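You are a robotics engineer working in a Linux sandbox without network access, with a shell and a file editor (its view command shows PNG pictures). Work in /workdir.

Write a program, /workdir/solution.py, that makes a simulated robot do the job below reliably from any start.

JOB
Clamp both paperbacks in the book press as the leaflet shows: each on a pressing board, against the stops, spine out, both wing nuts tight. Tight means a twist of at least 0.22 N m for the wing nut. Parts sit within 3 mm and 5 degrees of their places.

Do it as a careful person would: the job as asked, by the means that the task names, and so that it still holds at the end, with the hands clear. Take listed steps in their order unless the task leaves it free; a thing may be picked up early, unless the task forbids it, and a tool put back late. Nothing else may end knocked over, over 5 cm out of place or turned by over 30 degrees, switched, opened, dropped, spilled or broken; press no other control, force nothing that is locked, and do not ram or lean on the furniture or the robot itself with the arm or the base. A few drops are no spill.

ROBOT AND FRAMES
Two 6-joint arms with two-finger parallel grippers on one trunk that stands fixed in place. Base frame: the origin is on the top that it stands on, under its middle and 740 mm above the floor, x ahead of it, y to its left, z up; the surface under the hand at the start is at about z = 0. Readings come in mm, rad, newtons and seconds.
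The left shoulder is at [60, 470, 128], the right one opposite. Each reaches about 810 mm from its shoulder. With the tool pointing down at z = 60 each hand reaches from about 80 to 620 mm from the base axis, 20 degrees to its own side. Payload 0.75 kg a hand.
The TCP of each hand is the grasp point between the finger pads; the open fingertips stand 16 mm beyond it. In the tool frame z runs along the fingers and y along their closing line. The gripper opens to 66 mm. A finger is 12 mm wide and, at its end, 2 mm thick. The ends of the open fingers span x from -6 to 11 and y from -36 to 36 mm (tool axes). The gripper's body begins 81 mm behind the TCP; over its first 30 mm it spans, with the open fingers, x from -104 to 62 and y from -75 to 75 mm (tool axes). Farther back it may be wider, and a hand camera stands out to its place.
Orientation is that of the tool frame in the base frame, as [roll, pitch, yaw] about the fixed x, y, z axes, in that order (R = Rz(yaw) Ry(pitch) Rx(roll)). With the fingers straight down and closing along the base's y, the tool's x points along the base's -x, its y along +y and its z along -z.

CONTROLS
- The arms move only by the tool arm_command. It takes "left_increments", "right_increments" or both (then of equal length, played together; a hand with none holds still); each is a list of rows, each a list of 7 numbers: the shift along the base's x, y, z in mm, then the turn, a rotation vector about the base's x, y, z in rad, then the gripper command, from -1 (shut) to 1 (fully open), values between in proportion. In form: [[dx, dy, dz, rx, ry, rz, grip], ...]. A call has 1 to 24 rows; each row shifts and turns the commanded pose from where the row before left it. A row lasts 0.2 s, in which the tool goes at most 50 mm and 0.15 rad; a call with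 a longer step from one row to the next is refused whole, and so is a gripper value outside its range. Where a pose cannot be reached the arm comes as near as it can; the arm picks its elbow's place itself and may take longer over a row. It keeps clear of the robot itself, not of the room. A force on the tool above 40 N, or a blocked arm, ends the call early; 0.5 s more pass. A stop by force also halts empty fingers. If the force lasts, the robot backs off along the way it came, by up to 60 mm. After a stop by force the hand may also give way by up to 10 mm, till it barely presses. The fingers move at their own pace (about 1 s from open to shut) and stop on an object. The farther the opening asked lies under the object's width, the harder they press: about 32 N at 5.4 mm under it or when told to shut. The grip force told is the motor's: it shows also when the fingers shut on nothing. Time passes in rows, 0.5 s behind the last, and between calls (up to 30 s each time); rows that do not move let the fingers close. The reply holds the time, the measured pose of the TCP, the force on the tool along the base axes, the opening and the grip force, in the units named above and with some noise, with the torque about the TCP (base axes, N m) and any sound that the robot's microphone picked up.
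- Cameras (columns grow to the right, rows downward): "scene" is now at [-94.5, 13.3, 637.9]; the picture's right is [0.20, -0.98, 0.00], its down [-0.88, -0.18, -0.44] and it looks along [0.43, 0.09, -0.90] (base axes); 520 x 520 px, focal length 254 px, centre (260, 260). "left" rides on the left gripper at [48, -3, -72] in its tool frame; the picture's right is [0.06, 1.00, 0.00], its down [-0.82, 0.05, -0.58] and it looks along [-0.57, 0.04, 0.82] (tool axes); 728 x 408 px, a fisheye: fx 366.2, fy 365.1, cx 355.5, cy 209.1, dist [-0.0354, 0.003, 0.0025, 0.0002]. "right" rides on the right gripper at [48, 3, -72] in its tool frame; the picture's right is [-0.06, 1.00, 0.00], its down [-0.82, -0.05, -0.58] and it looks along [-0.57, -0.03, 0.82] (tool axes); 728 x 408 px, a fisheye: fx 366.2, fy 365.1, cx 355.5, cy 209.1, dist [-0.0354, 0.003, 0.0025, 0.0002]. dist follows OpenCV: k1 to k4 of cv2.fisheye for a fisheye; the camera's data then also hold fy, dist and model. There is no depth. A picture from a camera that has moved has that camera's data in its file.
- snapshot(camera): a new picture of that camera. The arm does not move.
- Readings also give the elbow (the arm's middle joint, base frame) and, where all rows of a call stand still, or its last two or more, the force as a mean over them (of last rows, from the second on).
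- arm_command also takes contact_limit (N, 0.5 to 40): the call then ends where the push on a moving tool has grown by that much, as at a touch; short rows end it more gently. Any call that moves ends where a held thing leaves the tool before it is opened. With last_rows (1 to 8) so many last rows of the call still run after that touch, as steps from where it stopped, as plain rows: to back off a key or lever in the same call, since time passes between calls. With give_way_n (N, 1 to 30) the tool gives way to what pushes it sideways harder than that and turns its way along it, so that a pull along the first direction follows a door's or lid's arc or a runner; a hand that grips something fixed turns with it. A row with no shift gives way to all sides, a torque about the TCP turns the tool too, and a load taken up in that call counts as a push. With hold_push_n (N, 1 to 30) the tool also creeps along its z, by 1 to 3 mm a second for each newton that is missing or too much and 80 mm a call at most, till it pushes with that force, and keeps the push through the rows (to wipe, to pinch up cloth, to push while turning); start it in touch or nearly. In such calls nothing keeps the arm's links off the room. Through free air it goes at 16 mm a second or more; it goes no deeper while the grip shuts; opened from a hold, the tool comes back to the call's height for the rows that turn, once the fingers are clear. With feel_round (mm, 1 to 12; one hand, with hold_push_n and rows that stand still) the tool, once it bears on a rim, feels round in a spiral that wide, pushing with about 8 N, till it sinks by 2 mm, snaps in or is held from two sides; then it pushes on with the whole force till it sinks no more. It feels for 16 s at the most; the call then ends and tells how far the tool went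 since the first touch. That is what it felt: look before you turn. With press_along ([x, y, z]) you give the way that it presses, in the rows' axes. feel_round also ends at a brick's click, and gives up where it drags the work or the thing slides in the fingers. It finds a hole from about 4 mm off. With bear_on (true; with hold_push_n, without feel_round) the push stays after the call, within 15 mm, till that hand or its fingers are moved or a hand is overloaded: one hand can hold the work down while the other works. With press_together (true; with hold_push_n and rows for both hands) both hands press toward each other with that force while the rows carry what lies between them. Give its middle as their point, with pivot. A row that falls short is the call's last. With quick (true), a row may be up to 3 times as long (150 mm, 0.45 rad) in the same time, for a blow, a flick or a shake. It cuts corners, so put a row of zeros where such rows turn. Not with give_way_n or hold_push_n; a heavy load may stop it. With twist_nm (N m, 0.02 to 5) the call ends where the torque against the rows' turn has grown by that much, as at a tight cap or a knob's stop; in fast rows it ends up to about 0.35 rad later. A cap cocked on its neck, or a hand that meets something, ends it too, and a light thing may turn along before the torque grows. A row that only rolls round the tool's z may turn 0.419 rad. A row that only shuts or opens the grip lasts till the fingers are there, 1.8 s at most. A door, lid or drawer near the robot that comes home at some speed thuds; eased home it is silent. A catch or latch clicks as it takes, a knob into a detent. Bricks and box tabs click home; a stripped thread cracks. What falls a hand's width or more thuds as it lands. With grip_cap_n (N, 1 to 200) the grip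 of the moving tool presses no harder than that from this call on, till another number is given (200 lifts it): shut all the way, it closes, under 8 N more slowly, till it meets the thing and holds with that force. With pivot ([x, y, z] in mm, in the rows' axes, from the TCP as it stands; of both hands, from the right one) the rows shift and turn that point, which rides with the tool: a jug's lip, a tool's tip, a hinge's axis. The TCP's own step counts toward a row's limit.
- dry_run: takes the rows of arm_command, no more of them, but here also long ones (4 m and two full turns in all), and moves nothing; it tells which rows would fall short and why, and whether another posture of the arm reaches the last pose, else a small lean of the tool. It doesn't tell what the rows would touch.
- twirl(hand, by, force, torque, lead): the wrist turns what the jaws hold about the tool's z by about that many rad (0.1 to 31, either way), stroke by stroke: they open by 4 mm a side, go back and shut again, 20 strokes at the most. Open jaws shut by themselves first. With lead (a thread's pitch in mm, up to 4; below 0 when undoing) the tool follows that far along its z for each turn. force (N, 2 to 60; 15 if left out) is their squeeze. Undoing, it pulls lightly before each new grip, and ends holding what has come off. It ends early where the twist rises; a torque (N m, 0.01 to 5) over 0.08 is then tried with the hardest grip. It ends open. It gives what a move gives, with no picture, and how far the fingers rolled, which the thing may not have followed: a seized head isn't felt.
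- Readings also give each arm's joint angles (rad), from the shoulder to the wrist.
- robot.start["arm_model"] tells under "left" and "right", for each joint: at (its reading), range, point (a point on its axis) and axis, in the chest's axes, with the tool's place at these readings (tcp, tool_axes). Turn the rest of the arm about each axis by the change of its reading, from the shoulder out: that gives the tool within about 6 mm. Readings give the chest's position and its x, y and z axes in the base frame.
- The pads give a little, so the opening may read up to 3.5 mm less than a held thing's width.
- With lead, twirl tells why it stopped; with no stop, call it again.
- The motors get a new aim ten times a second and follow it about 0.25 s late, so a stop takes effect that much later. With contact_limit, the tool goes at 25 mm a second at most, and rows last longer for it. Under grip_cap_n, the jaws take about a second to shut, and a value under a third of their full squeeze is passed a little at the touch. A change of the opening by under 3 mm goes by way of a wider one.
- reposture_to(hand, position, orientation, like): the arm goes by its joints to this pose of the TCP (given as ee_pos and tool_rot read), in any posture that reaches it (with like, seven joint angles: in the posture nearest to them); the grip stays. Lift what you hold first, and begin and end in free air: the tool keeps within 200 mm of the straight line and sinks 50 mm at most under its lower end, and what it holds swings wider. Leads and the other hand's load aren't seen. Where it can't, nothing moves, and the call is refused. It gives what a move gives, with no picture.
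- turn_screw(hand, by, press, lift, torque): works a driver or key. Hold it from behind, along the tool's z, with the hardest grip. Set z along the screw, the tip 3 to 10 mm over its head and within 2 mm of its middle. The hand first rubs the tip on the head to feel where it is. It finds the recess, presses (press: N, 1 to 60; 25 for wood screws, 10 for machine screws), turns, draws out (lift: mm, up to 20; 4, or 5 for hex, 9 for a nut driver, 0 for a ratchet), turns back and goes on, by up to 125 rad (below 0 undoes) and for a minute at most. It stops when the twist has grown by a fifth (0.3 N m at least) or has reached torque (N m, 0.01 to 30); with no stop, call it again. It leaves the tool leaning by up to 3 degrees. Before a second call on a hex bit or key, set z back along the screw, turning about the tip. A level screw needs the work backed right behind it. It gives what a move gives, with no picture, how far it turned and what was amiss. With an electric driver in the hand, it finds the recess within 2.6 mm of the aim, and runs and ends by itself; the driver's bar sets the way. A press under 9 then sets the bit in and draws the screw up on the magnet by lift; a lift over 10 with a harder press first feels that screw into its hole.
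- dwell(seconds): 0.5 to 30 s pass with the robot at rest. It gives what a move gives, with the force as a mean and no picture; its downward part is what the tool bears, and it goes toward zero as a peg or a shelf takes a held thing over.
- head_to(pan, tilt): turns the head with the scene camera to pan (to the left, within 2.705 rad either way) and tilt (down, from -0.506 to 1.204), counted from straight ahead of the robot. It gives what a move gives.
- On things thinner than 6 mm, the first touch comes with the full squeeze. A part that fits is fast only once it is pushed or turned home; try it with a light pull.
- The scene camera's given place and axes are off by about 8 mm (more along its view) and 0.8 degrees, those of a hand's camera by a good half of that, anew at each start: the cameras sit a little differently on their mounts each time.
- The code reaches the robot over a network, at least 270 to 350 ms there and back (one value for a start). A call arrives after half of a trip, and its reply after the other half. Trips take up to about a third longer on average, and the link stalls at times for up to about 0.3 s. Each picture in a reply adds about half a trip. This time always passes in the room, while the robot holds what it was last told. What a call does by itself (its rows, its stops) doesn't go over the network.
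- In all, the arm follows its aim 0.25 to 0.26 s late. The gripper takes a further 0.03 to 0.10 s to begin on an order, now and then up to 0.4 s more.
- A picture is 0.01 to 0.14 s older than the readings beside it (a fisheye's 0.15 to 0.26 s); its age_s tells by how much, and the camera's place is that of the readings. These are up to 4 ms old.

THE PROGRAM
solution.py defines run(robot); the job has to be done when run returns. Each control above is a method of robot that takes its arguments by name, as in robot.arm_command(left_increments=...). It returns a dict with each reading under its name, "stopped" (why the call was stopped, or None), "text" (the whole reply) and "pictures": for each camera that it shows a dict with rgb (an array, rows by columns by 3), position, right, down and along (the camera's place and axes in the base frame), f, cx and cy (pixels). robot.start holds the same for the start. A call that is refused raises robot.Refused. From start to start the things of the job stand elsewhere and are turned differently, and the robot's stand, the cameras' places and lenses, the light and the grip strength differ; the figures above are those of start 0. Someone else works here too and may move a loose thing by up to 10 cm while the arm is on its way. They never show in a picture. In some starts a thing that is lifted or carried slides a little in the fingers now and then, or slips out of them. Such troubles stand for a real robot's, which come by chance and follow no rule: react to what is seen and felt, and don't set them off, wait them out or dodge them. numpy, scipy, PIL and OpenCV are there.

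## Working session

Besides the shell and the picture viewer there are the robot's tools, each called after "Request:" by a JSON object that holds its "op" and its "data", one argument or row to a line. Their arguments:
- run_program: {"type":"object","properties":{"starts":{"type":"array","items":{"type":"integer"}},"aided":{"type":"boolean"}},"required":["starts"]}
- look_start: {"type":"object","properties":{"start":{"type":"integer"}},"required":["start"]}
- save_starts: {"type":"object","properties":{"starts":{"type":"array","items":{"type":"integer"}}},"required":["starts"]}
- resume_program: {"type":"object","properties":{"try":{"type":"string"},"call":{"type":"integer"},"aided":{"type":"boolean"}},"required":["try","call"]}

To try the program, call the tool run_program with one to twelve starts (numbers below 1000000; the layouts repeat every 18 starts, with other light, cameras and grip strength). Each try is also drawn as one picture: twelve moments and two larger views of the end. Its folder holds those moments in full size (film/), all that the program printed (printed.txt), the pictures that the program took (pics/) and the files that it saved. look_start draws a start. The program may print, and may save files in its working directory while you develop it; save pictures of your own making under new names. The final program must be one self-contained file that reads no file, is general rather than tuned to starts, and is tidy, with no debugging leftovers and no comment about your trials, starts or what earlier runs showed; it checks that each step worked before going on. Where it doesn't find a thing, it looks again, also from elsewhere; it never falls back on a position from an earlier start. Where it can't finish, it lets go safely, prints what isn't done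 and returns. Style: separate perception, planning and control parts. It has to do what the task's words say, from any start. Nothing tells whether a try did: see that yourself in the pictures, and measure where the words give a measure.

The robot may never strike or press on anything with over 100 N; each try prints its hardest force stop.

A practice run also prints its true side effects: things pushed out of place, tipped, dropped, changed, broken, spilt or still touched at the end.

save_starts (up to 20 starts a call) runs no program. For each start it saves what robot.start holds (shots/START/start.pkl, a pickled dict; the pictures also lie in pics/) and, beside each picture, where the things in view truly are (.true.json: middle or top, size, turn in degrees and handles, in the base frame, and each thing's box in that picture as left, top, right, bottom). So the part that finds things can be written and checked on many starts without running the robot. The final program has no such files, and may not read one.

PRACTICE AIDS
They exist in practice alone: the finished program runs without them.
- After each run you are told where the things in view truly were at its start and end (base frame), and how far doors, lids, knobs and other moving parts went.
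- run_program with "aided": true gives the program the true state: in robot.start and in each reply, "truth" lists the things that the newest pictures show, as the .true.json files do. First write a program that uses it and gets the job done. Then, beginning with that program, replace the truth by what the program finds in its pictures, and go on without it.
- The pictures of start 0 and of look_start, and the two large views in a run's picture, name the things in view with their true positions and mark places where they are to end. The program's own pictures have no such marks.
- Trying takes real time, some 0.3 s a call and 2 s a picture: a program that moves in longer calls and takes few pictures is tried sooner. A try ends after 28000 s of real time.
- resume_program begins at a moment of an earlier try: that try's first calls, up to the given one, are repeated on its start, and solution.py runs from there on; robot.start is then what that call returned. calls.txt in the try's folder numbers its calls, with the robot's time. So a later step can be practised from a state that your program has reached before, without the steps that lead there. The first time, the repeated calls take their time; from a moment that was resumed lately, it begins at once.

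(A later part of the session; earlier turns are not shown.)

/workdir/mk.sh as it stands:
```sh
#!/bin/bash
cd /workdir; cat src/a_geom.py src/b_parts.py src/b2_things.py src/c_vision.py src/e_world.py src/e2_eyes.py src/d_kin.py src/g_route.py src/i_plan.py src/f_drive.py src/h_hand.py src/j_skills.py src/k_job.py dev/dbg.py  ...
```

```bash
cd /workdir && ./mk.sh && wc -l src/* solution.py && ls runs | tail -15
```

```text
   117 src/a_geom.py
    51 src/b2_things.py
   234 src/b_parts.py
   330 src/c_vision.py
    72 src/d_kin.py
   115 src/e2_eyes.py
   140 src/e_world.py
   115 src/f_drive.py
   123 src/g_route.py
    78 src/h_hand.py
   235 src/i_plan.py
   233 src/j_skills.py
   390 src/k_job.py
  2359 solution.py
  4592 total
027_start50
027_start51
027_start53
028_start56
028_start57
028_start59
028_start61
028_start62
028_start63
028_start64
028_start65
028_start66
028_start67
028_start70
028_start71
```

```bash
cd /workdir && cat src/k_job.py
```

```text
# ============================================================================
# The job
# ============================================================================

class Job(Handler):
    """The leaflet's steps. Each can be taken up again from wherever it broke off."""

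    SNUG, TIGHT = 0.24, 0.48

    def in_press(self, thing):
        return inverse(self.world.pose(self.press)) @ self.world.pose(thing)

    def on_press(self, hand, pose):
        """The tool pose that brings the held thing to a pose in the press's frame."""
        return hand.holding_at(self.world.pose(self.press) @ pose)

    def stow(self, thing, pose=None):
        """Takes a thing to lie in the press from now on."""
        self.world.place(thing, self.in_press(thing) if pose is None else pose, (1.5, 1.5, 1), 1, self.press)

    def adopt(self, thing):
        """Has a close look at a thing that was found in the press, and takes it to belong there."""
        name = nearer_hand(self.middle_of(thing))
        self.view(name, self.middle_of(thing), 230)
        self.inspect(self.hands[name], thing)
        self.stow(thing)

    # ---- Boards and platen

    def holes(self, plate):
        return carry(self.in_press(plate), [-STUD_X * X, STUD_X * X])

    def plate_level(self, plate):
        return self.holes(plate)[:, 2].max()

    def on_studs(self, thing):
        if thing not in (*self.boards, self.platen) or thing not in self.world.values:
            return False
        astray = np.abs(np.abs(self.holes(thing)[:, :2]) - (STUD_X, 0)).max()
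        return astray < 7 and BED - 6 < self.plate_level(thing) < STUD_TOP - 5

    def plate_goal(self, hand, level, x=0.0, y=0.0, twist=0.0):
        """The tool pose that has the held plate square to the press, the nearer way round."""
        yaw = np.pi * round(yaw_of(self.in_press(self.world.held(hand.name))) / np.pi)
        return self.on_press(hand, flat(x, y, level, yaw + twist))

    def rub(self, hand, level, pattern, force):
        """Rubs the held plate about while it presses down."""
        hand.trace([self.plate_goal(hand, level, *point) for point in pattern], push=-force * Z)
        self.check_hold(hand, self.stack)

    def thread_plate(self, hand, plate, seat):
        """Brings the held plate over the studs and gets their tips into its holes."""
        self.eyes.look("scene", self.press)
        yaw = np.pi * round(yaw_of(inverse(self.world.pose(self.press)) @ seat) / np.pi)
        for aside in (-75, 75):
            tool = self.on_press(hand, flat(0, aside, STUD_TOP + 25, yaw))
            if self.planner.choose([(0, hand.name, [tool])], [plate], margin=10.0)[0]:
                hand.travel(tool)
                self.check_hold(hand, self.stack[1:], self.press)
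        hand.travel(self.on_press(hand, flat(0, 0, STUD_TOP + 14, yaw)))
        self.check_hold(hand, self.stack)
        held = self.world.values[plate]
        for guess in guesses():
            require(separation(held, self.world.values[plate])[1] < 20 * DEG, f"the {plate.name} turns in the fingers")
            hand.settle(self.plate_goal(hand, STUD_TOP + 2.5, *guess), 0.6)
            self.rub(hand, STUD_TOP - 1, guess + wiggle(1.4), 7.0)
            if STUD_TOP - 5 < self.plate_level(plate) < STUD_TOP - 1:
                self.rub(hand, STUD_TOP - 5, guess + wiggle(1.4), 7.0)
            if self.plate_level(plate) < STUD_TOP - 5:
                return
        raise Trouble(f"the {plate.name} doesn't go on the studs")

    def lower_plate(self, hand, plate, height):
        """Takes the held plate down the studs, rubbing it free where it sticks."""
        stuck, reached = 0, self.plate_level(plate)
        height = max(height, BED - carry(inverse(self.world.values[plate]), FINGERTIP * Z)[2])
        while reached > height + 2 + min(stuck, 3):
            require(stuck < 8, f"the {plate.name} sticks on the studs")
            level = max(reached - 30, THREAD_END if reached > THREAD_END - 2 else 0, height)
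            if not stuck and reached > level + 3.5:
                hand.glide(self.plate_goal(hand, level), pace=4.0, touching=True, push=-2 * Z)
                self.check_hold(hand, self.stack)
            else:
                self.rub(hand, max(reached - 2, height), star(min(3.0 + stuck, 5.0), 2.0 * stuck), 5.0 + stuck / 2)
            before, reached = reached, self.plate_level(plate)
            stuck = stuck + 1 if reached > before - 2.5 else 0
        hand.glide(self.plate_goal(hand, reached), touching=True)

    def lies_flat(self, plate, height):
        return plate in self.stack and np.abs(self.holes(plate)[:, 2] - height).max() < 3

    def fit_plate(self, plate, height):
        """Threads a board or the platen on both studs and lays it at this height."""
        self.search(plate)
        if self.on_studs(plate) and not self.world.holder(plate):
            self.adopt(plate)
            if self.lies_flat(plate, height):
                return
        if self.on_studs(plate) and self.world.holder(plate):
            hand = self.hands[self.world.holder(plate)]
        else:
            hand, seat = self.fetch(plate, lambda: plate_stops(self.world.pose(self.press), height))
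            if not self.on_studs(plate):
                self.thread_plate(hand, plate, seat)
        self.lower_plate(hand, plate, height)
        self.let_go(hand)
        self.stow(plate, flat(0, 0, height, np.pi * round(yaw_of(self.in_press(plate)) / np.pi)))
        hand.lift(STUD_TOP + 35 - hand.pose[2, 3] + FINGERTIP)
        self.inspect(hand, plate)
        require(self.lies_flat(plate, height), f"the {plate.name} doesn't lie flat")

    # ---- Books

    def misfit(self, book, height):
        """A book's offsets from its seat along and across the press, and its turn."""
        return to_twist(inverse(book_seat(book, height)) @ self.in_press(book))[[0, 1, 5]]

    def lay_book(self, book, height):
        """Stands a book on its fore edge on the board and lets the spine down on the lower finger.

        If only one of its ends is easy to push later, it is laid a little towards that end.
        """
        seat = self.world.pose(self.press) @ book_seat(book, height)
        tools = {side: self.planner.pusher(book, seat @ book_face(side), 6, END_GAP)[1] for side in (-1, 1)}
        aside = sum(3.0 * side for side, tool in tools.items() if tool is not None and tool[1, 2] > -0.25)
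        hand, pose = self.fetch(book, lambda: book_stops(self.world.pose(self.press), book, height))
        tilt = angle_between(pose[:3, 2], Z)
        tilted, lying = (shift(aside * X) @ book_tilted(book, height, angle) for angle in (tilt, 0))
        hand.travel(self.on_press(hand, shift(35 * Z) @ tilted @ shift(-70 * Y)))
        self.eyes.look("scene", self.press, besides=[book])
        self.check_hold(hand, self.stack)
        hand.settle(self.on_press(hand, shift(18 * Z) @ tilted @ shift(-25 * Y)), 2.0, 2)
        self.check_hold(hand, self.stack)
        hand.settle(self.on_press(hand, shift(6 * Z) @ tilted), 0.8)
        self.check_hold(hand, self.stack)
        hand.settle(self.on_press(hand, shift(4 * Z) @ tilted), 0.6)
        hand.glide(self.on_press(hand, tilted), pace=1.5, touching=True, push=-3 * Z)
        start, spread_by, press = hand.pose, (Drive.OPEN - hand.drive.gap) / 2, self.world.pose(self.press)
        self.stow(book, lying)
        self.world.doubt(book, self.world.upright(book, (3, 4, 0), (0, 0, 3)))
        hand.drive.open_to(Drive.OPEN)
        edge = np.array([0, -BOOK_WIDTH / 2, book.shape.bounds[0, 2]])
        support = carry(press @ tilted, edge - spread_by * Z)
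        arc = [*np.linspace(tilt - np.arctan2(spread_by, BOOK_WIDTH), 7 * DEG, 5), -3 / BOOK_WIDTH]
        poses = [shift(carry(press @ shift(aside * X) @ book_tilted(book, height, angle), edge) - support) @ start for angle in arc]
        hand.glide(*poses[:-1], pace=4.0)
        hand.settle(poses[-2], 1.5, 2)
        hand.glide(poses[-1], pace=4.0)
        hand.settle(poses[-1], 1.5, 1)
        hand.glide(shift(-BOOK_RETREAT * (press @ tilted)[:3, 1]) @ poses[-1], pace=6.0)
        hand.lift(45)
        self.inspect(hand, book)

    def push_book(self, book, height, side, beyond):
        """Pushes a book's spine (side 0) or an end to its seat and so far beyond; tells whether a hand could."""
        world, gap = self.world, END_GAP if side else Drive.OPEN

        def course():
            """Where the push leaves the book in the press, and how far before that the fingers may meet it."""
            (x, y, yaw), seat = self.misfit(book, height), book_seat(book, height)
            way = max(side * x if side else -y, 0) + gap / 2 * abs(yaw)
            return shift(y * Y if side else x * X) @ seat, way

        def goal(ahead, up=0.0):
            return world.pose(self.press) @ pushed @ book_face(side) @ shift(0, ahead, up) @ tool

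        (pushed, way), tool = course(), np.eye(4)
        name, tool = self.planner.pusher(book, goal(0), way, gap)
        if not name:
            return False
        hand = self.use(name)
        hand.travel(goal(-way - 22, 75))
        hand.drive.open_to(Drive.OPEN)
        if not self.inspect(hand, book):
            self.use(name).travel(goal(-way - 22, 75))
        pushed, way = course()
        hand.drive.open_to(gap)
        hand.glide(goal(-way - 14, 25), goal(-way - 12))
        hand.settle(goal(-way - 6), 1.2, 3)
        hand.glide(goal(beyond - 2), pace=2.0, touching=not side)
        hand.glide(goal(beyond), pace=1.5, touching=not side)
        hand.glide(goal(-12), goal(-22, 75))
        self.stow(book, pushed)
        world.doubt(book, world.upright(book, (3, 2, 0), (0, 0, 2)))
        hand.drive.open_to(Drive.OPEN)
        self.inspect(hand, book)
        return True

    def seat_book(self, book, height):
        """Lays a book on its board and brings it against the stops and to the middle."""
        if book in self.stack:
            self.adopt(book)
        else:
            self.lay_book(book, height)
        at_stops, beyond = np.inf, {-1: 0.0, 1: 0.0}
        for _ in range(8):
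            x, y, yaw = self.misfit(book, height)
            side = np.sign(x)
            if y < max(at_stops - 1.5, -4.0) or abs(yaw) > 1.5 * DEG:
                require(self.push_book(book, height, 0, 2.0), f"no hand reaches the spine of the {book.name}")
                at_stops = self.misfit(book, height)[1]
            elif abs(x) > 1.8 and self.push_book(book, height, side, beyond[side]):
                beyond[side] = np.clip(beyond[side] + 0.7 * side * self.misfit(book, height)[0], -3, 4)
            else:
                require(abs(x) < 3.3, f"no hand reaches the end of the {book.name}")
                return
        raise Trouble(f"the {book.name} doesn't come to its place")

    # ---- Wing nuts

    def nut_level(self, nut):
        return self.in_press(nut)[2, 3]

    def start_nut(self, nut):
        """Sets a nut on the tip of a free stud."""
        taken = [np.sign(self.in_press(other)[0, 3]) for other in self.nuts if other in self.stack]
        sides = [side for side in (-1, 1) if side not in taken]
        hand, seat = self.fetch(nut, lambda: nut_stops(self.world.pose(self.press), sides))
        seat, around = levelled(inverse(self.world.pose(self.press)) @ seat, 0), [self.press, self.platen]
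        side = np.sign(seat[0, 3])

        def goal(level, x=0.0, y=0.0):
            return self.on_press(hand, shift(x, y, 0) @ on_stud(side, level, yaw_of(seat)))

        hand.travel(goal(STUD_TOP + 40))
        self.check_hold(hand, around)
        hand.settle(goal(STUD_TOP + 12), 1.0)
        self.check_hold(hand, around)
        for guess in guesses()[:, :2]:
            hand.settle(goal(STUD_TOP + 3, *guess), 0.6)
            hand.trace([goal(STUD_TOP - 3, *guess + point[:2]) for point in wiggle(1.0)], push=-5 * Z)
            self.check_hold(hand, around)
            if self.nut_level(nut) < STUD_TOP - 2.5:
                break
        require(self.nut_level(nut) < STUD_TOP - 2.5, "the wing nut doesn't go on the stud")
        hand.glide(hand.pose, touching=True)
        self.let_go(hand)
        self.stow(nut, on_stud(side, THREAD_START, yaw_of(self.in_press(nut))))
        self.world.doubt(nut, self.world.upright(nut, (0, 0, 1.5), (2, 2, 4)))
        hand.withdraw(25)
        self.inspect(hand, nut)

    def reach_nut(self, nut):
        """Sets the fingertips between the wings of a nut on its stud; returns the hand."""
        name, lean = self.planner.turner(nut)
        require(name, "no hand can turn the wing nut")
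        hand = self.use(name)

        def entry():
            tools = between_wings(self.world.pose(nut), lean) @ np.array([turn(0 * Z), turn(np.pi * Z)])
            return tools[np.abs(self.world.joints_for(name, tools)[0][:, 5] + ROLL_END - np.pi / 2).argmin()]

        def wind_up():
            hand.drive.anchor()
            hand.drive.roll(self.world.joints_for(name, entry())[0][5] - hand.drive.joints[5])

        for _ in range(3):
            above = entry() @ shift(-25 * Z)
            if separation(hand.pose, above)[0] < 10 and angle_between(hand.pose[:3, 2], above[:3, 2]) < 0.1:
                wind_up()
            else:
                hand.travel(above)
            hand.drive.open_to(STROKE_GAP)
            if self.inspect(hand, nut):
                if separation(hand.pose, entry())[1] > 0.3:
                    wind_up()
                hand.settle(entry(), 1.5, 3)
                return hand
        raise Trouble("the wing nut is out of sight")

    def turn_nut(self, nut, limit=None):
        """Gives a nut up to half a turn; with a limit by steps, and tells whether its twist reached that."""
        hand = self.reach_nut(nut)
        drive, start = hand.drive, hand.drive.joints[5]
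        end = min(start + FREE_ROLL + np.pi, ROLL_END)
        if limit is None:
            reached = bool(drive.roll(end - start, 0.25, twist_nm=self.SNUG))
        else:
            stopped = drive.roll(FREE_ROLL - 10 * DEG)
            for _ in range(60):
                if stopped or drive.twist >= limit or drive.joints[5] > end - 0.1:
                    break
                stopped = drive.roll((12 if drive.twist < 0.17 else 3) * DEG * (1 if limit == self.SNUG else 0.4))
            astray = np.hypot(*(inverse(self.world.pose(nut)) @ hand.pose @ shift(FINGERTIP * Z))[:2, 3])
            reached = drive.twist >= limit and astray < 7
        turned = max(drive.joints[5] - start - FREE_ROLL, 0)
        self.world.values[nut] = self.world.values[nut] @ flat(0, 0, -PITCH * turned / (2 * np.pi), -turned)
        self.world.doubt(nut, self.world.upright(nut, (0.1, 0.1, 0.2), (0.5, 0.5, 10)))
        if drive.roll(-0.4):
            drive.roll(-0.2)
        hand.glide(hand.pose @ shift(-24 * Z))
        return reached

    def screw_on(self, nut, height):
        """Starts a nut and runs it down to just over the platen at this height."""
        if nut not in self.stack:
            self.start_nut(nut)
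        for _ in range(24):
            level, astray = self.nut_level(nut), np.hypot(*np.abs(self.in_press(nut)[:2, 3]) - (STUD_X, 0))
            if astray > 6 or level > STUD_TOP:
                self.world.place(nut, self.world.pose(nut), 3, 3)
                raise Trouble("the wing nut isn't on its stud")
            if level < height + 2.2 or (self.turn_nut(nut) and level < height + 3.5):
                return
        raise Trouble("the wing nut doesn't run down")

    def tighten(self, height):
        """Keeps the platen level by always turning the higher nut, and raises the twist by turns."""
        for limit in (self.SNUG, self.TIGHT, 0.9 * self.TIGHT):
            loose = list(self.nuts)
            for _ in range(14):
                if loose:
                    nut = max(loose, key=self.nut_level)
                    if self.turn_nut(nut, limit):
                        loose.remove(nut)
            require(not loose, "a wing nut doesn't get tight")
        require(all(self.nut_level(nut) < height + 2.5 for nut in self.nuts), "a wing nut is stuck above the platen")

    # ---- The whole

    def steps(self):
        """What is to be done, in words and as calls."""
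        steps, height = [("find the press", self.calibrate)], BED
        for which, board, book in zip(("first", "second"), self.boards, self.books):
            steps.append((f"put in the {which} board", functools.partial(self.fit_plate, board, height)))
            steps.append((f"put in the {book.name}", functools.partial(self.seat_book, book, height + BOARD_THICK)))
            height += BOARD_THICK + np.ptp(book.shape.bounds[:, 2])
        steps.append(("put on the platen", functools.partial(self.fit_plate, self.platen, height)))
        for which, nut in zip(("first", "second"), self.nuts):
            steps.append((f"screw on the {which} wing nut", functools.partial(self.screw_on, nut, height + PLATEN_THICK)))
        return steps + [("tighten the wing nuts", functools.partial(self.tighten, height + PLATEN_THICK))]

    def attempt(self, step):
        """Does a step, getting clear and beginning again after trouble; tells whether it was done."""
        for _ in range(4):
            try:
                step()
                return True
            except Trouble as trouble:
                print(f"Trouble: {trouble}.")
                for hand in self.hands.values():
                    with contextlib.suppress(Trouble):
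                        self.get_clear(hand)
                if not any(self.on_studs(self.world.held(hand)) for hand in HANDS):
                    with contextlib.suppress(Trouble):
                        self.scan()
        return False

    def get_clear(self, hand):
        """Backs a hand out of whatever it is at; it keeps what it has a hold of."""
        thing = self.world.held(hand.name)
        hand.drive.send(np.zeros((4, 6)))
        if thing and self.has_hold(hand):
            if not self.on_studs(thing):
                hand.lift(25)
            self.check_hold(hand, self.stack)
        elif separation(hand.pose, hand.home)[0] > 40:
            if thing:
                self.world.forget(thing)
            if not hand.drive.opening:
                hand.drive.open_to(min(hand.drive.gap + 14, Drive.OPEN))
            hand.withdraw(35)
            hand.lift(40)

    def leave(self):
        """Sets down what the hands still hold and takes them out of the way."""
        for hand in self.hands.values():
            thing = self.world.held(hand.name)
            if thing and not self.on_studs(thing):
                with contextlib.suppress(Trouble):
                    leg = self.planner.next_leg(thing, self.free_places(thing))
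                    require(leg, f"there is no place for the {thing.name}")
                    self.set_down(hand, leg.stop.poses[0])
            if self.world.held(hand.name):
                with contextlib.suppress(Trouble):
                    hand.lift(-lowest(thing.shape, self.world.pose(thing)), pace=4.0, contact_limit=18.0)
                self.let_go(hand)
                with contextlib.suppress(Trouble):
                    self.get_clear(hand)
        self.attempt(self.park)


def run(robot):
    job = Job(robot)
    steps = job.steps()
    while steps and job.attempt(steps[0][1]):
        steps.pop(0)
    job.leave()
    print("Not done: " + ", ".join(words for words, _ in steps) + "." if steps else "Both paperbacks are clamped.")
```

```bash
cd /workdir && cat src/j_skills.py src/h_hand.py
```

```text
# ============================================================================
# Control: finding, taking and setting down things
# ============================================================================

class Handler:
    """Knows the things on the table and gets any of them into a hand that can put it in its place."""

    def __init__(self, robot):
        self.link = Link(robot)
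        self.world = World({hand: Drive(self.link, hand) for hand in HANDS})
        self.eyes, self.router = Eyes(self.link, self.world), Router(self.world)
        self.planner = Planner(self.world, self.router)
        self.hands = {hand: Hand(hand, self.world, self.router) for hand in HANDS}
        self.press, self.leaflet = Thing("press", press_shape(), [shift(0, 0, 0)]), Thing("leaflet", leaflet_shape())
        self.boards, self.nuts = [make_board(), make_board()], [make_nut(), make_nut()]
        self.books, self.platen = [make_book("green"), make_book("pink")], make_platen()
        self.kinds = [[self.press], self.boards, self.books[:1], self.books[1:], [self.platen], self.nuts]
        self.rack, self.clutter, self.grasps = Thing("parts holder", rack_shape()), Thing("clutter", Shape()), {}

    @property
    def stack(self):
        """The press and what lies in it."""
        return [self.press] + [thing for thing, carrier in self.world.carrier.items() if carrier is self.press]

    @property
    def stack_top(self):
        return BED + sum(PLATEN_THICK if thing is self.platen else np.ptp(thing.shape.bounds[:, 2])
                         for thing in self.stack[1:] if thing not in self.nuts)

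    def kind_of(self, thing):
        return next(kind for kind in self.kinds if thing in kind)

    def middle_of(self, thing):
        return carry(self.world.pose(thing), thing.shape.bounds.mean(0))

    def use(self, name):
        """Gives a hand the room to work in."""
        self.hands[HANDS[name == "left"]].park()
        return self.hands[name]

    def park(self):
        for hand in self.hands.values():
            hand.park()

    def scan(self, pan=0.0, tilt=1.0):
        """Brings all loose things up to date from a scene picture, with the hands out of the way."""
        world = self.world
        self.park()
        self.link.call("head_to", pan=pan, tilt=tilt)
        picture = self.eyes.picture("scene")
        for kind in self.kinds:
            for thing in kind:
                loose = thing in world.values and thing not in world.carrier
                if loose and not self.eyes.see(picture, thing) and thing not in (self.press, *self.nuts):
                    world.forget(thing)
            self.eyes.find(picture, kind)
        if self.rack not in world.values and all(book in world.values for book in self.books):
            rack = rack_under(*map(world.pose, self.books))
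            if rack is not None:
                world.place(self.rack, rack, (12, 12, 0.5), (0.2, 0.2, 3))
                self.eyes.see(picture, self.rack, roving=False)
        leaflet = find_leaflet(picture, world.camera("scene", picture))
        if leaflet is not None:
            world.place(self.leaflet, leaflet, 10, 3)
        if not pan:
            self.clutter.shape = clutter_shape(self.eyes.bare_table(picture, 1), world.values.get(self.leaflet))
            world.place(self.clutter, np.eye(4), 10, 3)
        return picture

    def search(self, thing):
        """Looks round with the head, then with the hands, till the thing is known."""
        known, kind, views = self.world.values, self.kind_of(thing), []
        for pan, tilt in ((0.0, 1.0), (0.5, 1.0), (-0.5, 1.0), (0.0, 1.2)):
            if thing not in known:
                self.eyes.find(self.scan(pan, tilt), kind, [self.stack_top])
            if self.eyes.vague(thing):
                point = self.middle_of(thing)
                self.examine(kind, point, 200, views)
                views.append(self.world.tool(nearer_hand(point)))
        places = [np.array([x, y, 0]) for x, y in itertools.product((400, 200, 560), (-280, -80, 120, 340))]
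        for place in [self.middle_of(self.press)] * 2 + places if self.press in known else places:
            if thing not in known:
                self.examine(kind, place, 330, [self.world.tool(nearer_hand(place))])
        require(thing in known, f"the {thing.name} isn't to be seen")

    def examine(self, kind, point, distance, unlike=()):
        """Looks for things of a kind with a hand's camera, in place of any vague idea of them."""
        name = nearer_hand(point)
        if self.view(name, point, distance, unlike):
            for thing in filter(self.eyes.vague, kind):
                self.world.forget(thing)
            self.eyes.find(self.eyes.picture(name), kind, [4.0, 22.0, BED, self.stack_top])

    def view(self, name, point, distance, unlike=()):
        """Aims a hand's camera at a point, if it can."""
        tool = self.planner.viewpoint(name, point, distance, unlike)
        if tool is not None:
            hand = self.use(name)
            hand.travel(tool)
            hand.drive.open_to(Drive.OPEN)
        return tool is not None

    def inspect(self, hand, thing):
        """Makes sure of where a thing is, from elsewhere if need be; tells whether the first look did."""
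        views = []
        for name in (hand.name, hand.name, *HANDS):
            if views and not self.view(name, self.middle_of(thing), 230, views):
                continue
            if self.eyes.look(name, thing, besides=[other for other in self.stack if other is not thing]):
                return not views
            views.append(self.world.tool(name))
        self.world.forget(thing)
        raise Trouble(f"the {thing.name} isn't where it was put")

    def calibrate(self):
        """Finds each arm's and camera's errors by looking at the press from several sides."""
        world, press = self.world, self.press
        for name in HANDS:
            self.eyes.check_fingers(name)
        self.search(press)
        world.place(press, levelled(world.pose(press), 0), (30, 30, 0.4), (0.15, 0.15, 5))
        for name in HANDS:
            views, seen = [], 0
            for thing in [press, self.platen, *self.boards, press] * 2:
                while seen < 4 and thing in world.values and self.view(name, self.middle_of(thing), 290, views):
                    views.append(world.tool(name))
                    if not self.eyes.look(name, thing):
                        break
                    seen += 1
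            require(seen, f"the {name} hand's camera sees nothing that it knows")

    def fetch(self, thing, targets):
        """Takes a thing so that a hand can bring it to one of the targets; returns the hand and that target."""
        for _ in range(8):
            self.search(thing)
            leg = self.planner.next_leg(thing, targets())
            if leg is None:
                places = self.free_places(thing)
                self.search(thing)
                leg = self.planner.next_leg(thing, targets(), places)
            if leg is None and not self.world.holder(thing):
                self.world.forget(thing)
            require(leg, f"no hand can bring the {thing.name} to its place")
            hand = self.use(leg.hand)
            if self.world.holder(thing) or self.take(hand, thing, leg.grasp):
                if leg.final:
                    return hand, leg.stop.poses[0]
                self.set_down(hand, leg.stop.poses[0])
        raise Trouble(f"the {thing.name} doesn't stay where it was")

    def free_places(self, thing):
        """Where a thing may stand for a while: on the bare table, and a nut also on the platen's handle."""
        places = self.planner.free_places(thing, self.eyes.bare_table(self.scan(), 7))
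        if self.world.holder(thing):
            places += [stop_at(shift(8 * Z) @ place.poses[0], 2 * Planner.REGRASP) for place in places]
        if thing in self.nuts and self.platen in self.stack:
            handle = self.world.pose(self.platen)
            places += [stop_at(handle @ flat(x, 0, HANDLE_TOP, yaw), 2 * Planner.REGRASP, 24)
                       for x in (-35, 0, 35) for yaw in np.arange(0, 360, 15) * DEG]
        return places

    def reach_for(self, hand, thing, grasp):
        """Shuts the fingers on a thing, looking on the way; gives up if it isn't where the grasp was planned."""
        world, planned = self.world, self.world.pose(thing)
        beside = [self.rack] * (thing in self.nuts and self.rack in world.values)
        for back in (110, 45, 24):
            tool = world.pose(thing) @ grasp.pose @ shift(-back * Z)
            if back > 30:
                hand.travel(tool)
            else:
                hand.settle(tool, 2.0, 2)
            hand.drive.open_to(grasp.opening)
            picture = self.eyes.picture(hand.name)
            if not self.eyes.see(picture, thing):
                world.forget(thing)
                self.eyes.find(picture, self.kind_of(thing))
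                return False
            for other in beside:
                self.eyes.see(picture, other, roving=False)
            distance, angle = separation(planned, world.pose(thing))
            if distance > 35 or angle > 0.35 or not self.planner.serves(thing, stop_at(world.pose(thing)), hand.name, grasp, -2.0):
                return False
        hand.settle(world.pose(thing) @ grasp.pose, 1.2, 3)
        hand.drive.open_to(0)
        require(abs(hand.drive.gap - grasp.width + 1) < 3.5, f"the fingers missed the {thing.name}")
        return True

    def take(self, hand, thing, grasp):
        """Grasps a thing and lifts it, unless it is in the press; tells whether it was there."""
        stowed = thing in self.stack
        try:
            if not self.reach_for(hand, thing, grasp):
                return False
        except Trouble:
            thing.shun(grasp)
            raise
        in_tool = inverse(hand.pose) @ self.world.pose(thing)
        in_tool = shift(-carry(in_tool, grasp.pose[:3, 3])[1] * Y) @ in_tool
        self.world.place(thing, in_tool, 1.5, 2.0, hand.name)
        self.grasps[hand.name] = grasp
        if not stowed:
            hand.lift(40, pace=8.0)
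        self.check_hold(hand)
        return True

    def has_hold(self, hand):
        return hand.drive.gap > max(self.grasps[hand.name].width - 5, 1.0)

    def check_hold(self, hand, besides=(), *sought):
        """Makes sure that a hand still has its thing, and sees how it lies in the fingers."""
        thing = self.world.held(hand.name)
        require(self.has_hold(hand), f"the {thing.name} slipped out")
        self.eyes.look(hand.name, thing, *sought, besides=besides)

    def set_down(self, hand, pose):
        """Stands the held thing on what is below this pose."""
        hand.travel(hand.holding_at(shift(40 * Z) @ pose))
        self.check_hold(hand)
        hand.settle(hand.holding_at(shift(8 * Z) @ pose), 1.5, 3)
        hand.glide(hand.holding_at(shift(-1.5 * Z) @ pose), pace=3.0, touching=True)
        thing = self.let_go(hand)
        self.world.place(thing, shift(*(self.world.pose(thing) - pose)[:2, 3], 0) @ pose, (2, 2, 0.7), (0.7, 0.7, 3))
        hand.withdraw(40)
        if not self.eyes.look(hand.name, thing):
            self.world.forget(thing)

    def let_go(self, hand):
        thing = self.world.held(hand.name)
        self.world.place(thing, self.world.pose(thing), 3, 3)
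        hand.drive.open_to(self.grasps[hand.name].opening)
        return thing


class Hand:
    """Moves a tool to true poses."""

    def __init__(self, name, world, router):
        self.name, self.world, self.router, self.drive = name, world, router, world.drives[name]

    @property
    def pose(self):
        return self.world.tool(self.name)

    @property
    def home(self):
        shoulder = self.drive.arm.shoulder
        return pointing((shoulder[0] + 210, 1.06 * shoulder[1], 300), Y, -Z)

    def paced(self, leg, pace):
        """A leg as rows of at most so many mm, that begin and end softly."""
        tools = [self.drive.arm.tool(joints) for joints in leg]
        gaps = np.array([separation(a, b) for a, b in zip(tools, tools[1:])])
        efforts = np.maximum.reduce([gaps[:, 0], 280 * gaps[:, 1], 260 * np.abs(np.diff(leg, axis=0)).max(1)])
        along = np.append(0, np.cumsum(efforts + 1e-9))
        count = int(np.ceil(along[-1] / pace)) + 2 * (along[-1] > 12)
        speeds = np.minimum(np.minimum(np.arange(count), np.arange(count)[::-1]) + 1, 3)
        marks = along[-1] * np.cumsum(speeds) / speeds.sum()
        return list(np.column_stack([np.interp(marks, along, column) for column in np.transpose(leg)]))

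    def holding_at(self, pose):
        """The tool pose that brings the held thing to this pose."""
        return pose @ inverse(self.world.values[self.world.held(self.name)])

    def go(self, path, **options):
        """Follows joint readings; goes on after an alarm about a lost load if the fingers still have it."""
        gap, load = self.drive.gap, self.world.held(self.name)
        stopped = self.drive.follow(path, **options)
        if stopped and "left the tool" in stopped and abs(self.drive.gap - gap) < 2:
            nearest = np.abs(np.array(path) - self.drive.joints).max(1).argmin()
            stopped = self.drive.follow(path[nearest:], **options)
        if load and (stopped or options.get("touching")):
            self.world.doubt(load, spread((0.8, 0.2, 0.8), (0.4, 2, 0.4), inverse(self.world.values[load])))
        require(not stopped, f"the {self.name} hand was {stopped}")

    def travel(self, goal):
        """Goes to a pose in free air, or as near as the arm reaches, round what is in the way."""
        self.drive.anchor()
        legs = self.router.route(self.name, self.router.drawn_in(self.name, goal))
        require(legs, f"the {self.name} hand has no free way")
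        self.go([row for leg in legs for row in self.paced(leg, 24.0 if self.world.held(self.name) else 34.0)], rest=2)

    def park(self):
        if separation(self.pose, self.home)[0] > 40:
            self.travel(self.home)

    def glide(self, *goals, pace=12.0, **options):
        """Goes along straight lines."""
        poses = [self.pose, *goals]
        path = np.vstack([self.router.line(self.name, a, b) for a, b in zip(poses, poses[1:])])
        require(np.abs(np.diff(path, axis=0)).max() < 0.3, f"the {self.name} arm can't follow the line")
        self.go(self.paced(path, pace), **options)

    def trace(self, poses, **options):
        """Passes through tool poses, one to a row, in touch with something."""
        self.go(self.world.joints_for(self.name, poses)[0], touching=True, **options)

    def settle(self, goal, within=0.8, tries=4, lever=100.0):
        """Goes to a pose and corrects till it is off by no more than this sideways."""
        for _ in range(tries):
            off = goal[:3, 3] - self.pose[:3, 3]
            if max(np.hypot(*off[:2]), abs(off[2]) / 1.5, lever * separation(goal, self.pose)[1]) < within:
                break
            self.glide(goal, pace=8.0)

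    def withdraw(self, distance):
        self.glide(self.router.drawn_in(self.name, self.pose @ shift(-distance * Z)))

    def lift(self, height, **options):
        self.glide(self.router.drawn_in(self.name, shift(height * Z) @ self.pose), **options)
```

```bash
cd /workdir && cat src/e_world.py src/e2_eyes.py src/f_drive.py
```

```text
# ============================================================================
# Perception: one estimate of the things and of the arms' and cameras' errors
# ============================================================================

class World:
    """A Kalman filter over poses. Each error is a twist in the frame of its own pose.

    A hand's true pose is that of its joint readings plus constant offsets, moved by
    a slack that changes as the arm moves. The pose of a thing that a hand or the press
    carries is kept in the carrier's frame.
    """

    SLACK = spread(0.9, 0.22)
    PICTURE = spread(0.15, 0.12)

    def __init__(self, drives):
        self.drives, self.values, self.slots, self.covariance = drives, {}, {}, np.zeros((0, 0))
        self.carrier, self.last = {}, {}
        self.put("scene", np.eye(4), spread((8, 8, 14), 0.9))
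        for hand, drive in drives.items():
            self.put((hand, "offsets"), np.zeros(6), np.diag(np.array([0.8, 1.0, 1.2, 2.2, 2.0, 3.0]) * DEG) ** 2)
            self.put((hand, "slack"), np.eye(4), self.SLACK)
            self.put((hand, "mount"), MOUNTS[hand], spread(4.5, 0.5))
            self.last[hand] = drive.arm.tool(drive.joints)

    @property
    def things(self):
        return [key for key in self.values if isinstance(key, Thing)]

    def put(self, key, value, covariance):
        """Sets a value afresh, with no ties to the others."""
        if key not in self.slots:
            self.slots[key] = slice(len(self.covariance), len(self.covariance) + 6)
            self.covariance = np.pad(self.covariance, (0, 6))
        slot = self.slots[key]
        self.covariance[slot] = self.covariance[:, slot] = 0
        self.values[key], self.covariance[slot, slot] = value, covariance

    def doubt(self, key, covariance):
        self.covariance[self.slots[key], self.slots[key]] += covariance

    def upright(self, thing, mm, degrees):
        """A covariance along and about the base's axes at a thing's middle, in the thing's frame."""
        pose = self.pose(thing)
        return spread(mm, degrees, inverse(pose) @ shift(carry(pose, thing.shape.bounds.mean(0))))

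    def catch_up(self):
        """Lets the slack of each hand fade and renew with the way that it has gone."""
        for hand, drive in self.drives.items():
            now, key = drive.arm.tool(drive.joints), (hand, "slack")
            distance, angle = separation(now, self.last[hand])
            kept = np.exp(-distance / 120 - angle / 0.6)
            self.values[key], self.last[hand] = from_twist(kept * to_twist(self.values[key])), now
            self.covariance[self.slots[key]] *= kept
            self.covariance[:, self.slots[key]] *= kept
            self.doubt(key, (1 - kept ** 2) * self.SLACK + (distance > 0) * spread(0.25, 0.05))

    def tool(self, hand):
        self.catch_up()
        drive = self.drives[hand]
        return drive.arm.tool(drive.joints + self.values[hand, "offsets"]) @ self.values[hand, "slack"]

    def joints_for(self, hand, poses):
        """The joint readings at which the tool truly has these poses, and the reach left over."""
        joints, spare = self.drives[hand].arm.solve(np.asarray(poses) @ inverse(self.values[hand, "slack"]))
        return joints - self.values[hand, "offsets"], spare

    def pose(self, thing):
        """Where a thing, or the tool of a named hand, is in the base frame."""
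        if thing in HANDS:
            return self.tool(thing)
        return self.pose(self.carrier[thing]) @ self.values[thing] if thing in self.carrier else self.values[thing]

    def held(self, hand):
        return next((thing for thing, carrier in self.carrier.items() if carrier == hand), None)

    def holder(self, thing):
        return self.carrier[thing] if self.carrier.get(thing) in HANDS else None

    def place(self, thing, pose, mm, degrees, carrier=None):
        """Takes a thing to be at a pose in the base frame, or in that of its carrier."""
        self.carrier.pop(thing, None)
        if carrier:
            self.carrier[thing] = carrier
        self.put(thing, pose, np.zeros((6, 6)))
        self.doubt(thing, self.upright(thing, mm, degrees))

    def forget(self, thing):
        self.carrier.pop(thing, None)
        self.values.pop(thing, None)

    def effect(self, key, pose):
        """How the errors move a pose whose own error has this key, as base-frame twists."""
        rates = np.zeros((6, len(self.covariance)))
        rates[:, self.slots[key]] = adjoint(pose)
        return rates

    def effects(self, thing):
        """How all errors move a thing or a named hand's tool."""
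        if thing in HANDS:
            drive, rates = self.drives[thing], self.effect((thing, "slack"), self.tool(thing))
            rates[:, self.slots[thing, "offsets"]] = drive.arm.screws(drive.joints + self.values[thing, "offsets"])
            return rates
        return self.effect(thing, self.pose(thing)) + (self.effects(self.carrier[thing]) if thing in self.carrier else 0)

    def camera(self, name, picture):
        if name == "scene":
            return picture.given_pose @ self.values[name]
        return self.tool(name) @ self.values[name, "mount"]

    def relation(self, name, picture, thing):
        """A thing's pose in a camera's frame, and how the errors move it in its own frame."""
        camera, pose = self.camera(name, picture), self.pose(thing)
        rates = self.effect(name, camera) if name == "scene" else self.effect((name, "mount"), camera) + self.effects(name)
        return inverse(camera) @ pose, adjoint(inverse(pose)) @ (self.effects(thing) - rates)

    def weigh(self, fit, relation):
        """The fit's pull on the errors, its gain, and how unlikely it is."""
        expected, rates = relation
        prior = rates @ self.covariance @ rates.T + self.PICTURE
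        gain = np.linalg.inv(np.eye(6) + fit.information @ prior)
        pull = gain @ (fit.information @ to_twist(inverse(expected) @ fit.pose) + fit.gradient)
        return pull, gain @ fit.information, pull @ prior @ pull

    def absorb(self, fit, name, picture, thing):
        """Takes in the fit of a thing, or of a named hand's fingers."""
        total = np.zeros(len(self.covariance))
        for _ in range(3):
            expected, rates = self.relation(name, picture, thing)
            pull, gain, _ = self.weigh(fit, (expected, rates))
            step = self.covariance @ rates.T @ (pull + gain @ rates @ total) - total
            total += step
            for key, value in self.values.items():
                part = step[self.slots[key]]
                self.values[key] = value + part if value.ndim == 1 else value @ from_twist(part)
        shared = self.covariance @ rates.T
        self.covariance -= shared @ gain @ shared.T
        self.covariance = (self.covariance + self.covariance.T) / 2


class Eyes:
    """Takes pictures and keeps the world's estimate up with them."""

    def __init__(self, link, world):
        self.link, self.world, self.pixels = link, world, {}
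        pictures = link.readings["pictures"]
        self.white = {name: table_colour(data["rgb"]) for name, data in pictures.items()}

    def picture(self, name, mask=True):
        picture = Picture(self.link.call("snapshot", camera=name)["pictures"][name], self.white[name])
        picture.name, world = name, self.world
        if name == "scene":
            camera = inverse(world.camera(name, picture))
            for hand, drive in world.drives.items():
                for shape, pose in drive.arm.links(drive.joints + world.values[hand, "offsets"], 38.0):
                    picture.cover(carry(camera @ pose, list(itertools.product(*shape.bounds.T))))
        elif mask:
            for side in (-1, 1):
                picture.cover(carry(inverse(world.values[name, "mount"]), on_finger(FINGER, world.drives[name].gap, side)))
        return picture

    def screens(self, picture, but=()):
        """What may hide a thing from the camera, with poses in the camera's frame."""
        world = self.world
        solids = [(thing.shape, world.pose(thing)) for thing in world.things if thing not in but]
        solids += [(hand_shape(round(drive.gap)), world.tool(hand)) for hand, drive in world.drives.items() if hand != picture.name]
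        camera = inverse(world.camera(picture.name, picture))
        return [(shape, camera @ pose) for shape, pose in solids]

    def check_fingers(self, hand):
        """Finds where the camera sits on a hand from the outline of the open fingers."""
        picture = self.picture(hand, mask=False)
        expected, rates = self.world.relation(hand, picture, hand)
        doubt = 2 * rates @ self.world.covariance @ rates.T + spread(0.3, 0.2)
        fit = match(picture, fingers_shape(self.world.drives[hand].gap), expected, doubt)
        if fit.share > 0.7:
            self.world.absorb(fit, hand, picture, hand)
        return fit.share > 0.7

    def taken(self, thing, pose, sight=0 * Z):
        """Whether another thing of the same kind is at this pose, or a loose one on this line of sight through it."""
        middle = thing.shape.bounds.mean(0)
        for other in self.world.things:
            if other is not thing and other.name == thing.name:
                off = carry(pose - self.world.pose(other), middle)
                off -= (other not in self.world.carrier) * (off @ sight) * sight
                if np.linalg.norm(off) < 25 or clearance(thing.shape, pose, other.shape, self.world.pose(other)) < -2:
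                    return True
        return False

    def see(self, picture, thing, roving=True):
        """Looks for a thing about where it should be; if roving, also where it may have got to."""
        world, screens = self.world, self.screens(picture, [thing])
        expected, rates = relation = world.relation(picture.name, picture, thing)
        doubt = 2 * rates @ world.covariance @ rates.T + spread(0.5, 0.4)
        if world.holder(thing):
            leeway = spread((4, 1, 4), (2, 10, 2), inverse(world.values[thing]))
        elif thing in world.carrier:
            leeway = world.upright(thing, (6, 6, 4), (3, 3, 4))
        else:
            leeway = world.upright(thing, (40, 40, 4), (2.5, 2.5, 15))
        fit = match(picture, thing.shape, expected, doubt, screens)
        if roving and (fit.share < 0.75 or not fit.good):
            wider = match(picture, thing.shape, expected, doubt + leeway, screens)
            if wider.good and wider.support > max(fit.support + 12, 10):
                fit = wider
        if not fit.good or self.taken(thing, world.camera(picture.name, picture) @ fit.pose):
            return None
        if world.weigh(fit, relation)[2] > 25:
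            sure = fit.support >= 10 if thing in world.carrier else fit.share > 0.78 and fit.count > min(len(thing.shape.edges) / 7, 130)
            if not (roving and sure):
                return None
            world.doubt(thing, leeway)
        world.absorb(fit, picture.name, picture, thing)
        return fit

    def look(self, name, *things, besides=()):
        """Takes a picture and tells whether the things are all seen in it; others are used if they show."""
        picture = self.picture(name)
        seen = [self.see(picture, thing) for thing in things]
        for thing in besides:
            self.see(picture, thing, roving=False)
        return all(seen)

    def find(self, picture, things, floors=(10.0,)):
        """Searches the whole picture for things of one kind that aren't known, resting at about these heights."""
        world, missing = self.world, [thing for thing in things if thing not in self.world.values]
        if not missing:
            return
        camera, shape, screens = world.camera(picture.name, picture), things[0].shape, self.screens(picture)
        rests = [shift(floor * Z) @ rest for floor in floors for rest in things[0].rests]
        solids = [(other.shape, world.pose(other)) for other in world.things if other.rests]
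        for fit in discover(picture, camera, shape, rests, screens):
            middle = carry(fit.pose, shape.bounds.mean(0))
            plain = fit.good and fit.share >= 0.7 and fit.count >= 40
            if not missing or not plain or self.taken(missing[0], camera @ fit.pose, camera[:3, :3] @ unit(middle)):
                continue
            if all(clearance(shape, camera @ fit.pose, *solid) > -7 for solid in solids):
                thing, pose = missing.pop(0), title_first(picture, fit.pose) if shape.colour in BOOK_THICK else fit.pose
                world.place(thing, camera @ pose, (40, 40, 11), (3, 3, 10))
                world.absorb(Fit(picture, shape, pose, pose, spread(8, 4), screens), picture.name, picture, thing)
                self.pixels[thing] = picture.focal[0] * np.ptp(shape.bounds[:, 0]) / np.linalg.norm(middle)

    def vague(self, thing):
        """Whether a loose thing was too small, where it was found, to tell how it lies."""
        return thing in self.world.values and thing not in self.world.carrier and self.pixels[thing] < 32

    def bare_table(self, picture, margin):
        """A test of where this scene picture shows nothing but the table, with so many pixels of room round it."""
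        bare = cv2.medianBlur(np.uint8(picture.tint("table") > 0.3), 3)
        bare = cv2.erode(cv2.morphologyEx(bare, cv2.MORPH_OPEN, np.ones((9, 9))), np.ones((2 * margin + 1,) * 2))
        camera = inverse(self.world.camera("scene", picture))
        return lambda points: picture.sample(np.float32(bare), picture.project(carry(camera, points))) > 0.5


# ============================================================================
# Control: one arm's motion
# ============================================================================

class Trouble(Exception):
    """A step didn't work out."""


def require(condition, complaint):
    if not condition:
        raise Trouble(complaint)


class Link:
    """The robot with its newest readings."""

    def __init__(self, robot):
        self.robot, self.readings = robot, dict(robot.start)

    def call(self, control, **arguments):
        try:
            reply = getattr(self.robot, control)(**arguments)
        except self.robot.Refused as refusal:
            raise Trouble(f"{control} was refused: {refusal}") from refusal
        self.readings.update(reply)
        return reply


class Drive:
    """Moves an arm's joint readings along paths, leading each joint by its friction and its load."""

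    BAND = np.array([1.3, 12.5, 4.5, 0.8, 3.5, 2.8]) / 1000
    NOTCH = np.array([0.9, 1.0, 1.2, 1.8, 1.8, 1.8]) / 1000
    STIFFNESS = np.array([400, 380, 400, 150, 150, 60]) * 1000.0
    OPEN = 66.0

    def __init__(self, link, hand):
        self.link, self.hand = link, hand
        self.arm = Kinematics(link.readings["arm_model"][hand], link.readings["chest position"])
        self.aim, self.sag, self.lead = self.joints, np.zeros(6), np.zeros(6)
        self.opening, self.anchored = self.OPEN, False

    def read(self, name):
        return np.array(self.link.readings[f"{self.hand}_{name}"])

    @property
    def joints(self):
        return self.read("joint angles")[self.arm.used] * self.arm.signs

    @property
    def gap(self):
        return float(self.read("finger_gap"))

    def anchor(self):
        """Makes the commanded pose a known one again, as it isn't at first and after a stop."""
        if not self.anchored:
            self.anchored, aim = True, self.joints + self.sag
            pose, like = self.arm.tool(aim), self.read("joint angles").tolist()
            self.link.call("reposture_to", hand=self.hand, position=pose[:3, 3].tolist(), like=like,
                           orientation=Rotation.from_matrix(pose[:3, :3]).as_euler("xyz").tolist())
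            self.aim, self.lead = aim, np.zeros(6)

    def send(self, steps, **options):
        """Plays rows of shifts and turns; returns why they were stopped, if they were."""
        grip = float(np.clip(2 * self.opening / self.OPEN - 1, -1, 1))
        rows = [[*map(float, step), grip] for step in steps]
        for first in range(0, len(rows), 24):
            reply = self.link.call("arm_command", **{f"{self.hand}_increments": rows[first:first + 24]}, **options)
            if reply["stopped"]:
                self.aim, self.lead, self.anchored = self.joints, np.zeros(6), False
                return reply["stopped"]
        return None

    def open_to(self, opening):
        if opening != self.opening:
            self.opening = opening
            self.send(np.zeros((1, 6)))

    def roll(self, angle, pace=0.4, **options):
        """Turns the last joint alone, clockwise as seen from behind the tool."""
        count, axis = int(abs(angle) / pace) + 1, self.arm.tool(self.aim)[:3, 2]
        self.aim = self.aim + angle * np.eye(6)[5]
        return self.send([np.r_[0 * Z, axis * angle / count]] * count + [np.zeros(6)] * 2, **options)

    @property
    def twist(self):
        """The torque that the last joint gives, clockwise as seen from behind the tool."""
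        return float(-self.read("torque") @ self.arm.tool(self.joints)[:3, 2])

    def follow(self, path, touching=False, push=(0, 0, 0), rest=1, **options):
        """Passes through these joint readings, one to a row, while a push of the tool (N) builds up.

        In touch with something, a lag isn't taken for sag.
        """
        start = previous = self.joints
        pose, steps, plain = self.arm.tool(self.aim), [], self.aim - self.lead
        side = np.clip((plain - start - self.sag) / self.BAND, -1, 1)
        needed = np.abs(np.array(path) - start).max(0) > self.NOTCH
        lead = np.r_[push, np.cross(pose[:3, 3], push)] @ self.arm.screws(start) / self.STIFFNESS
        for joints, fresh in zip(path, np.minimum(np.arange(1, len(path) + 1) / min(len(path), 4), 1)):
            side = np.clip(side + 2 * (joints - previous) / self.NOTCH, -1, 1)
            self.aim = np.where(needed, joints + self.sag + side * self.BAND, plain) + fresh * lead + (1 - fresh) * self.lead
            previous, before, pose = joints, pose, self.arm.tool(self.aim)
            step = np.concatenate([pose[:3, 3] - before[:3, 3], rotation_of(pose @ inverse(before))])
            parts = int(max(np.linalg.norm(step[:3]) / 49, np.linalg.norm(step[3:]) / 0.149)) + 1
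            steps += [step / parts] * parts
        self.lead = lead
        stopped = self.send(steps + [np.zeros(6)] * rest, **options)
        if not touching and not stopped:
            lag = self.aim - self.joints
            slid = np.abs(self.joints - start) > 3 * self.NOTCH
            self.sag = np.where(slid, lag - side * self.BAND, np.clip(self.sag, lag - self.BAND, lag + self.BAND))
        return stopped
```

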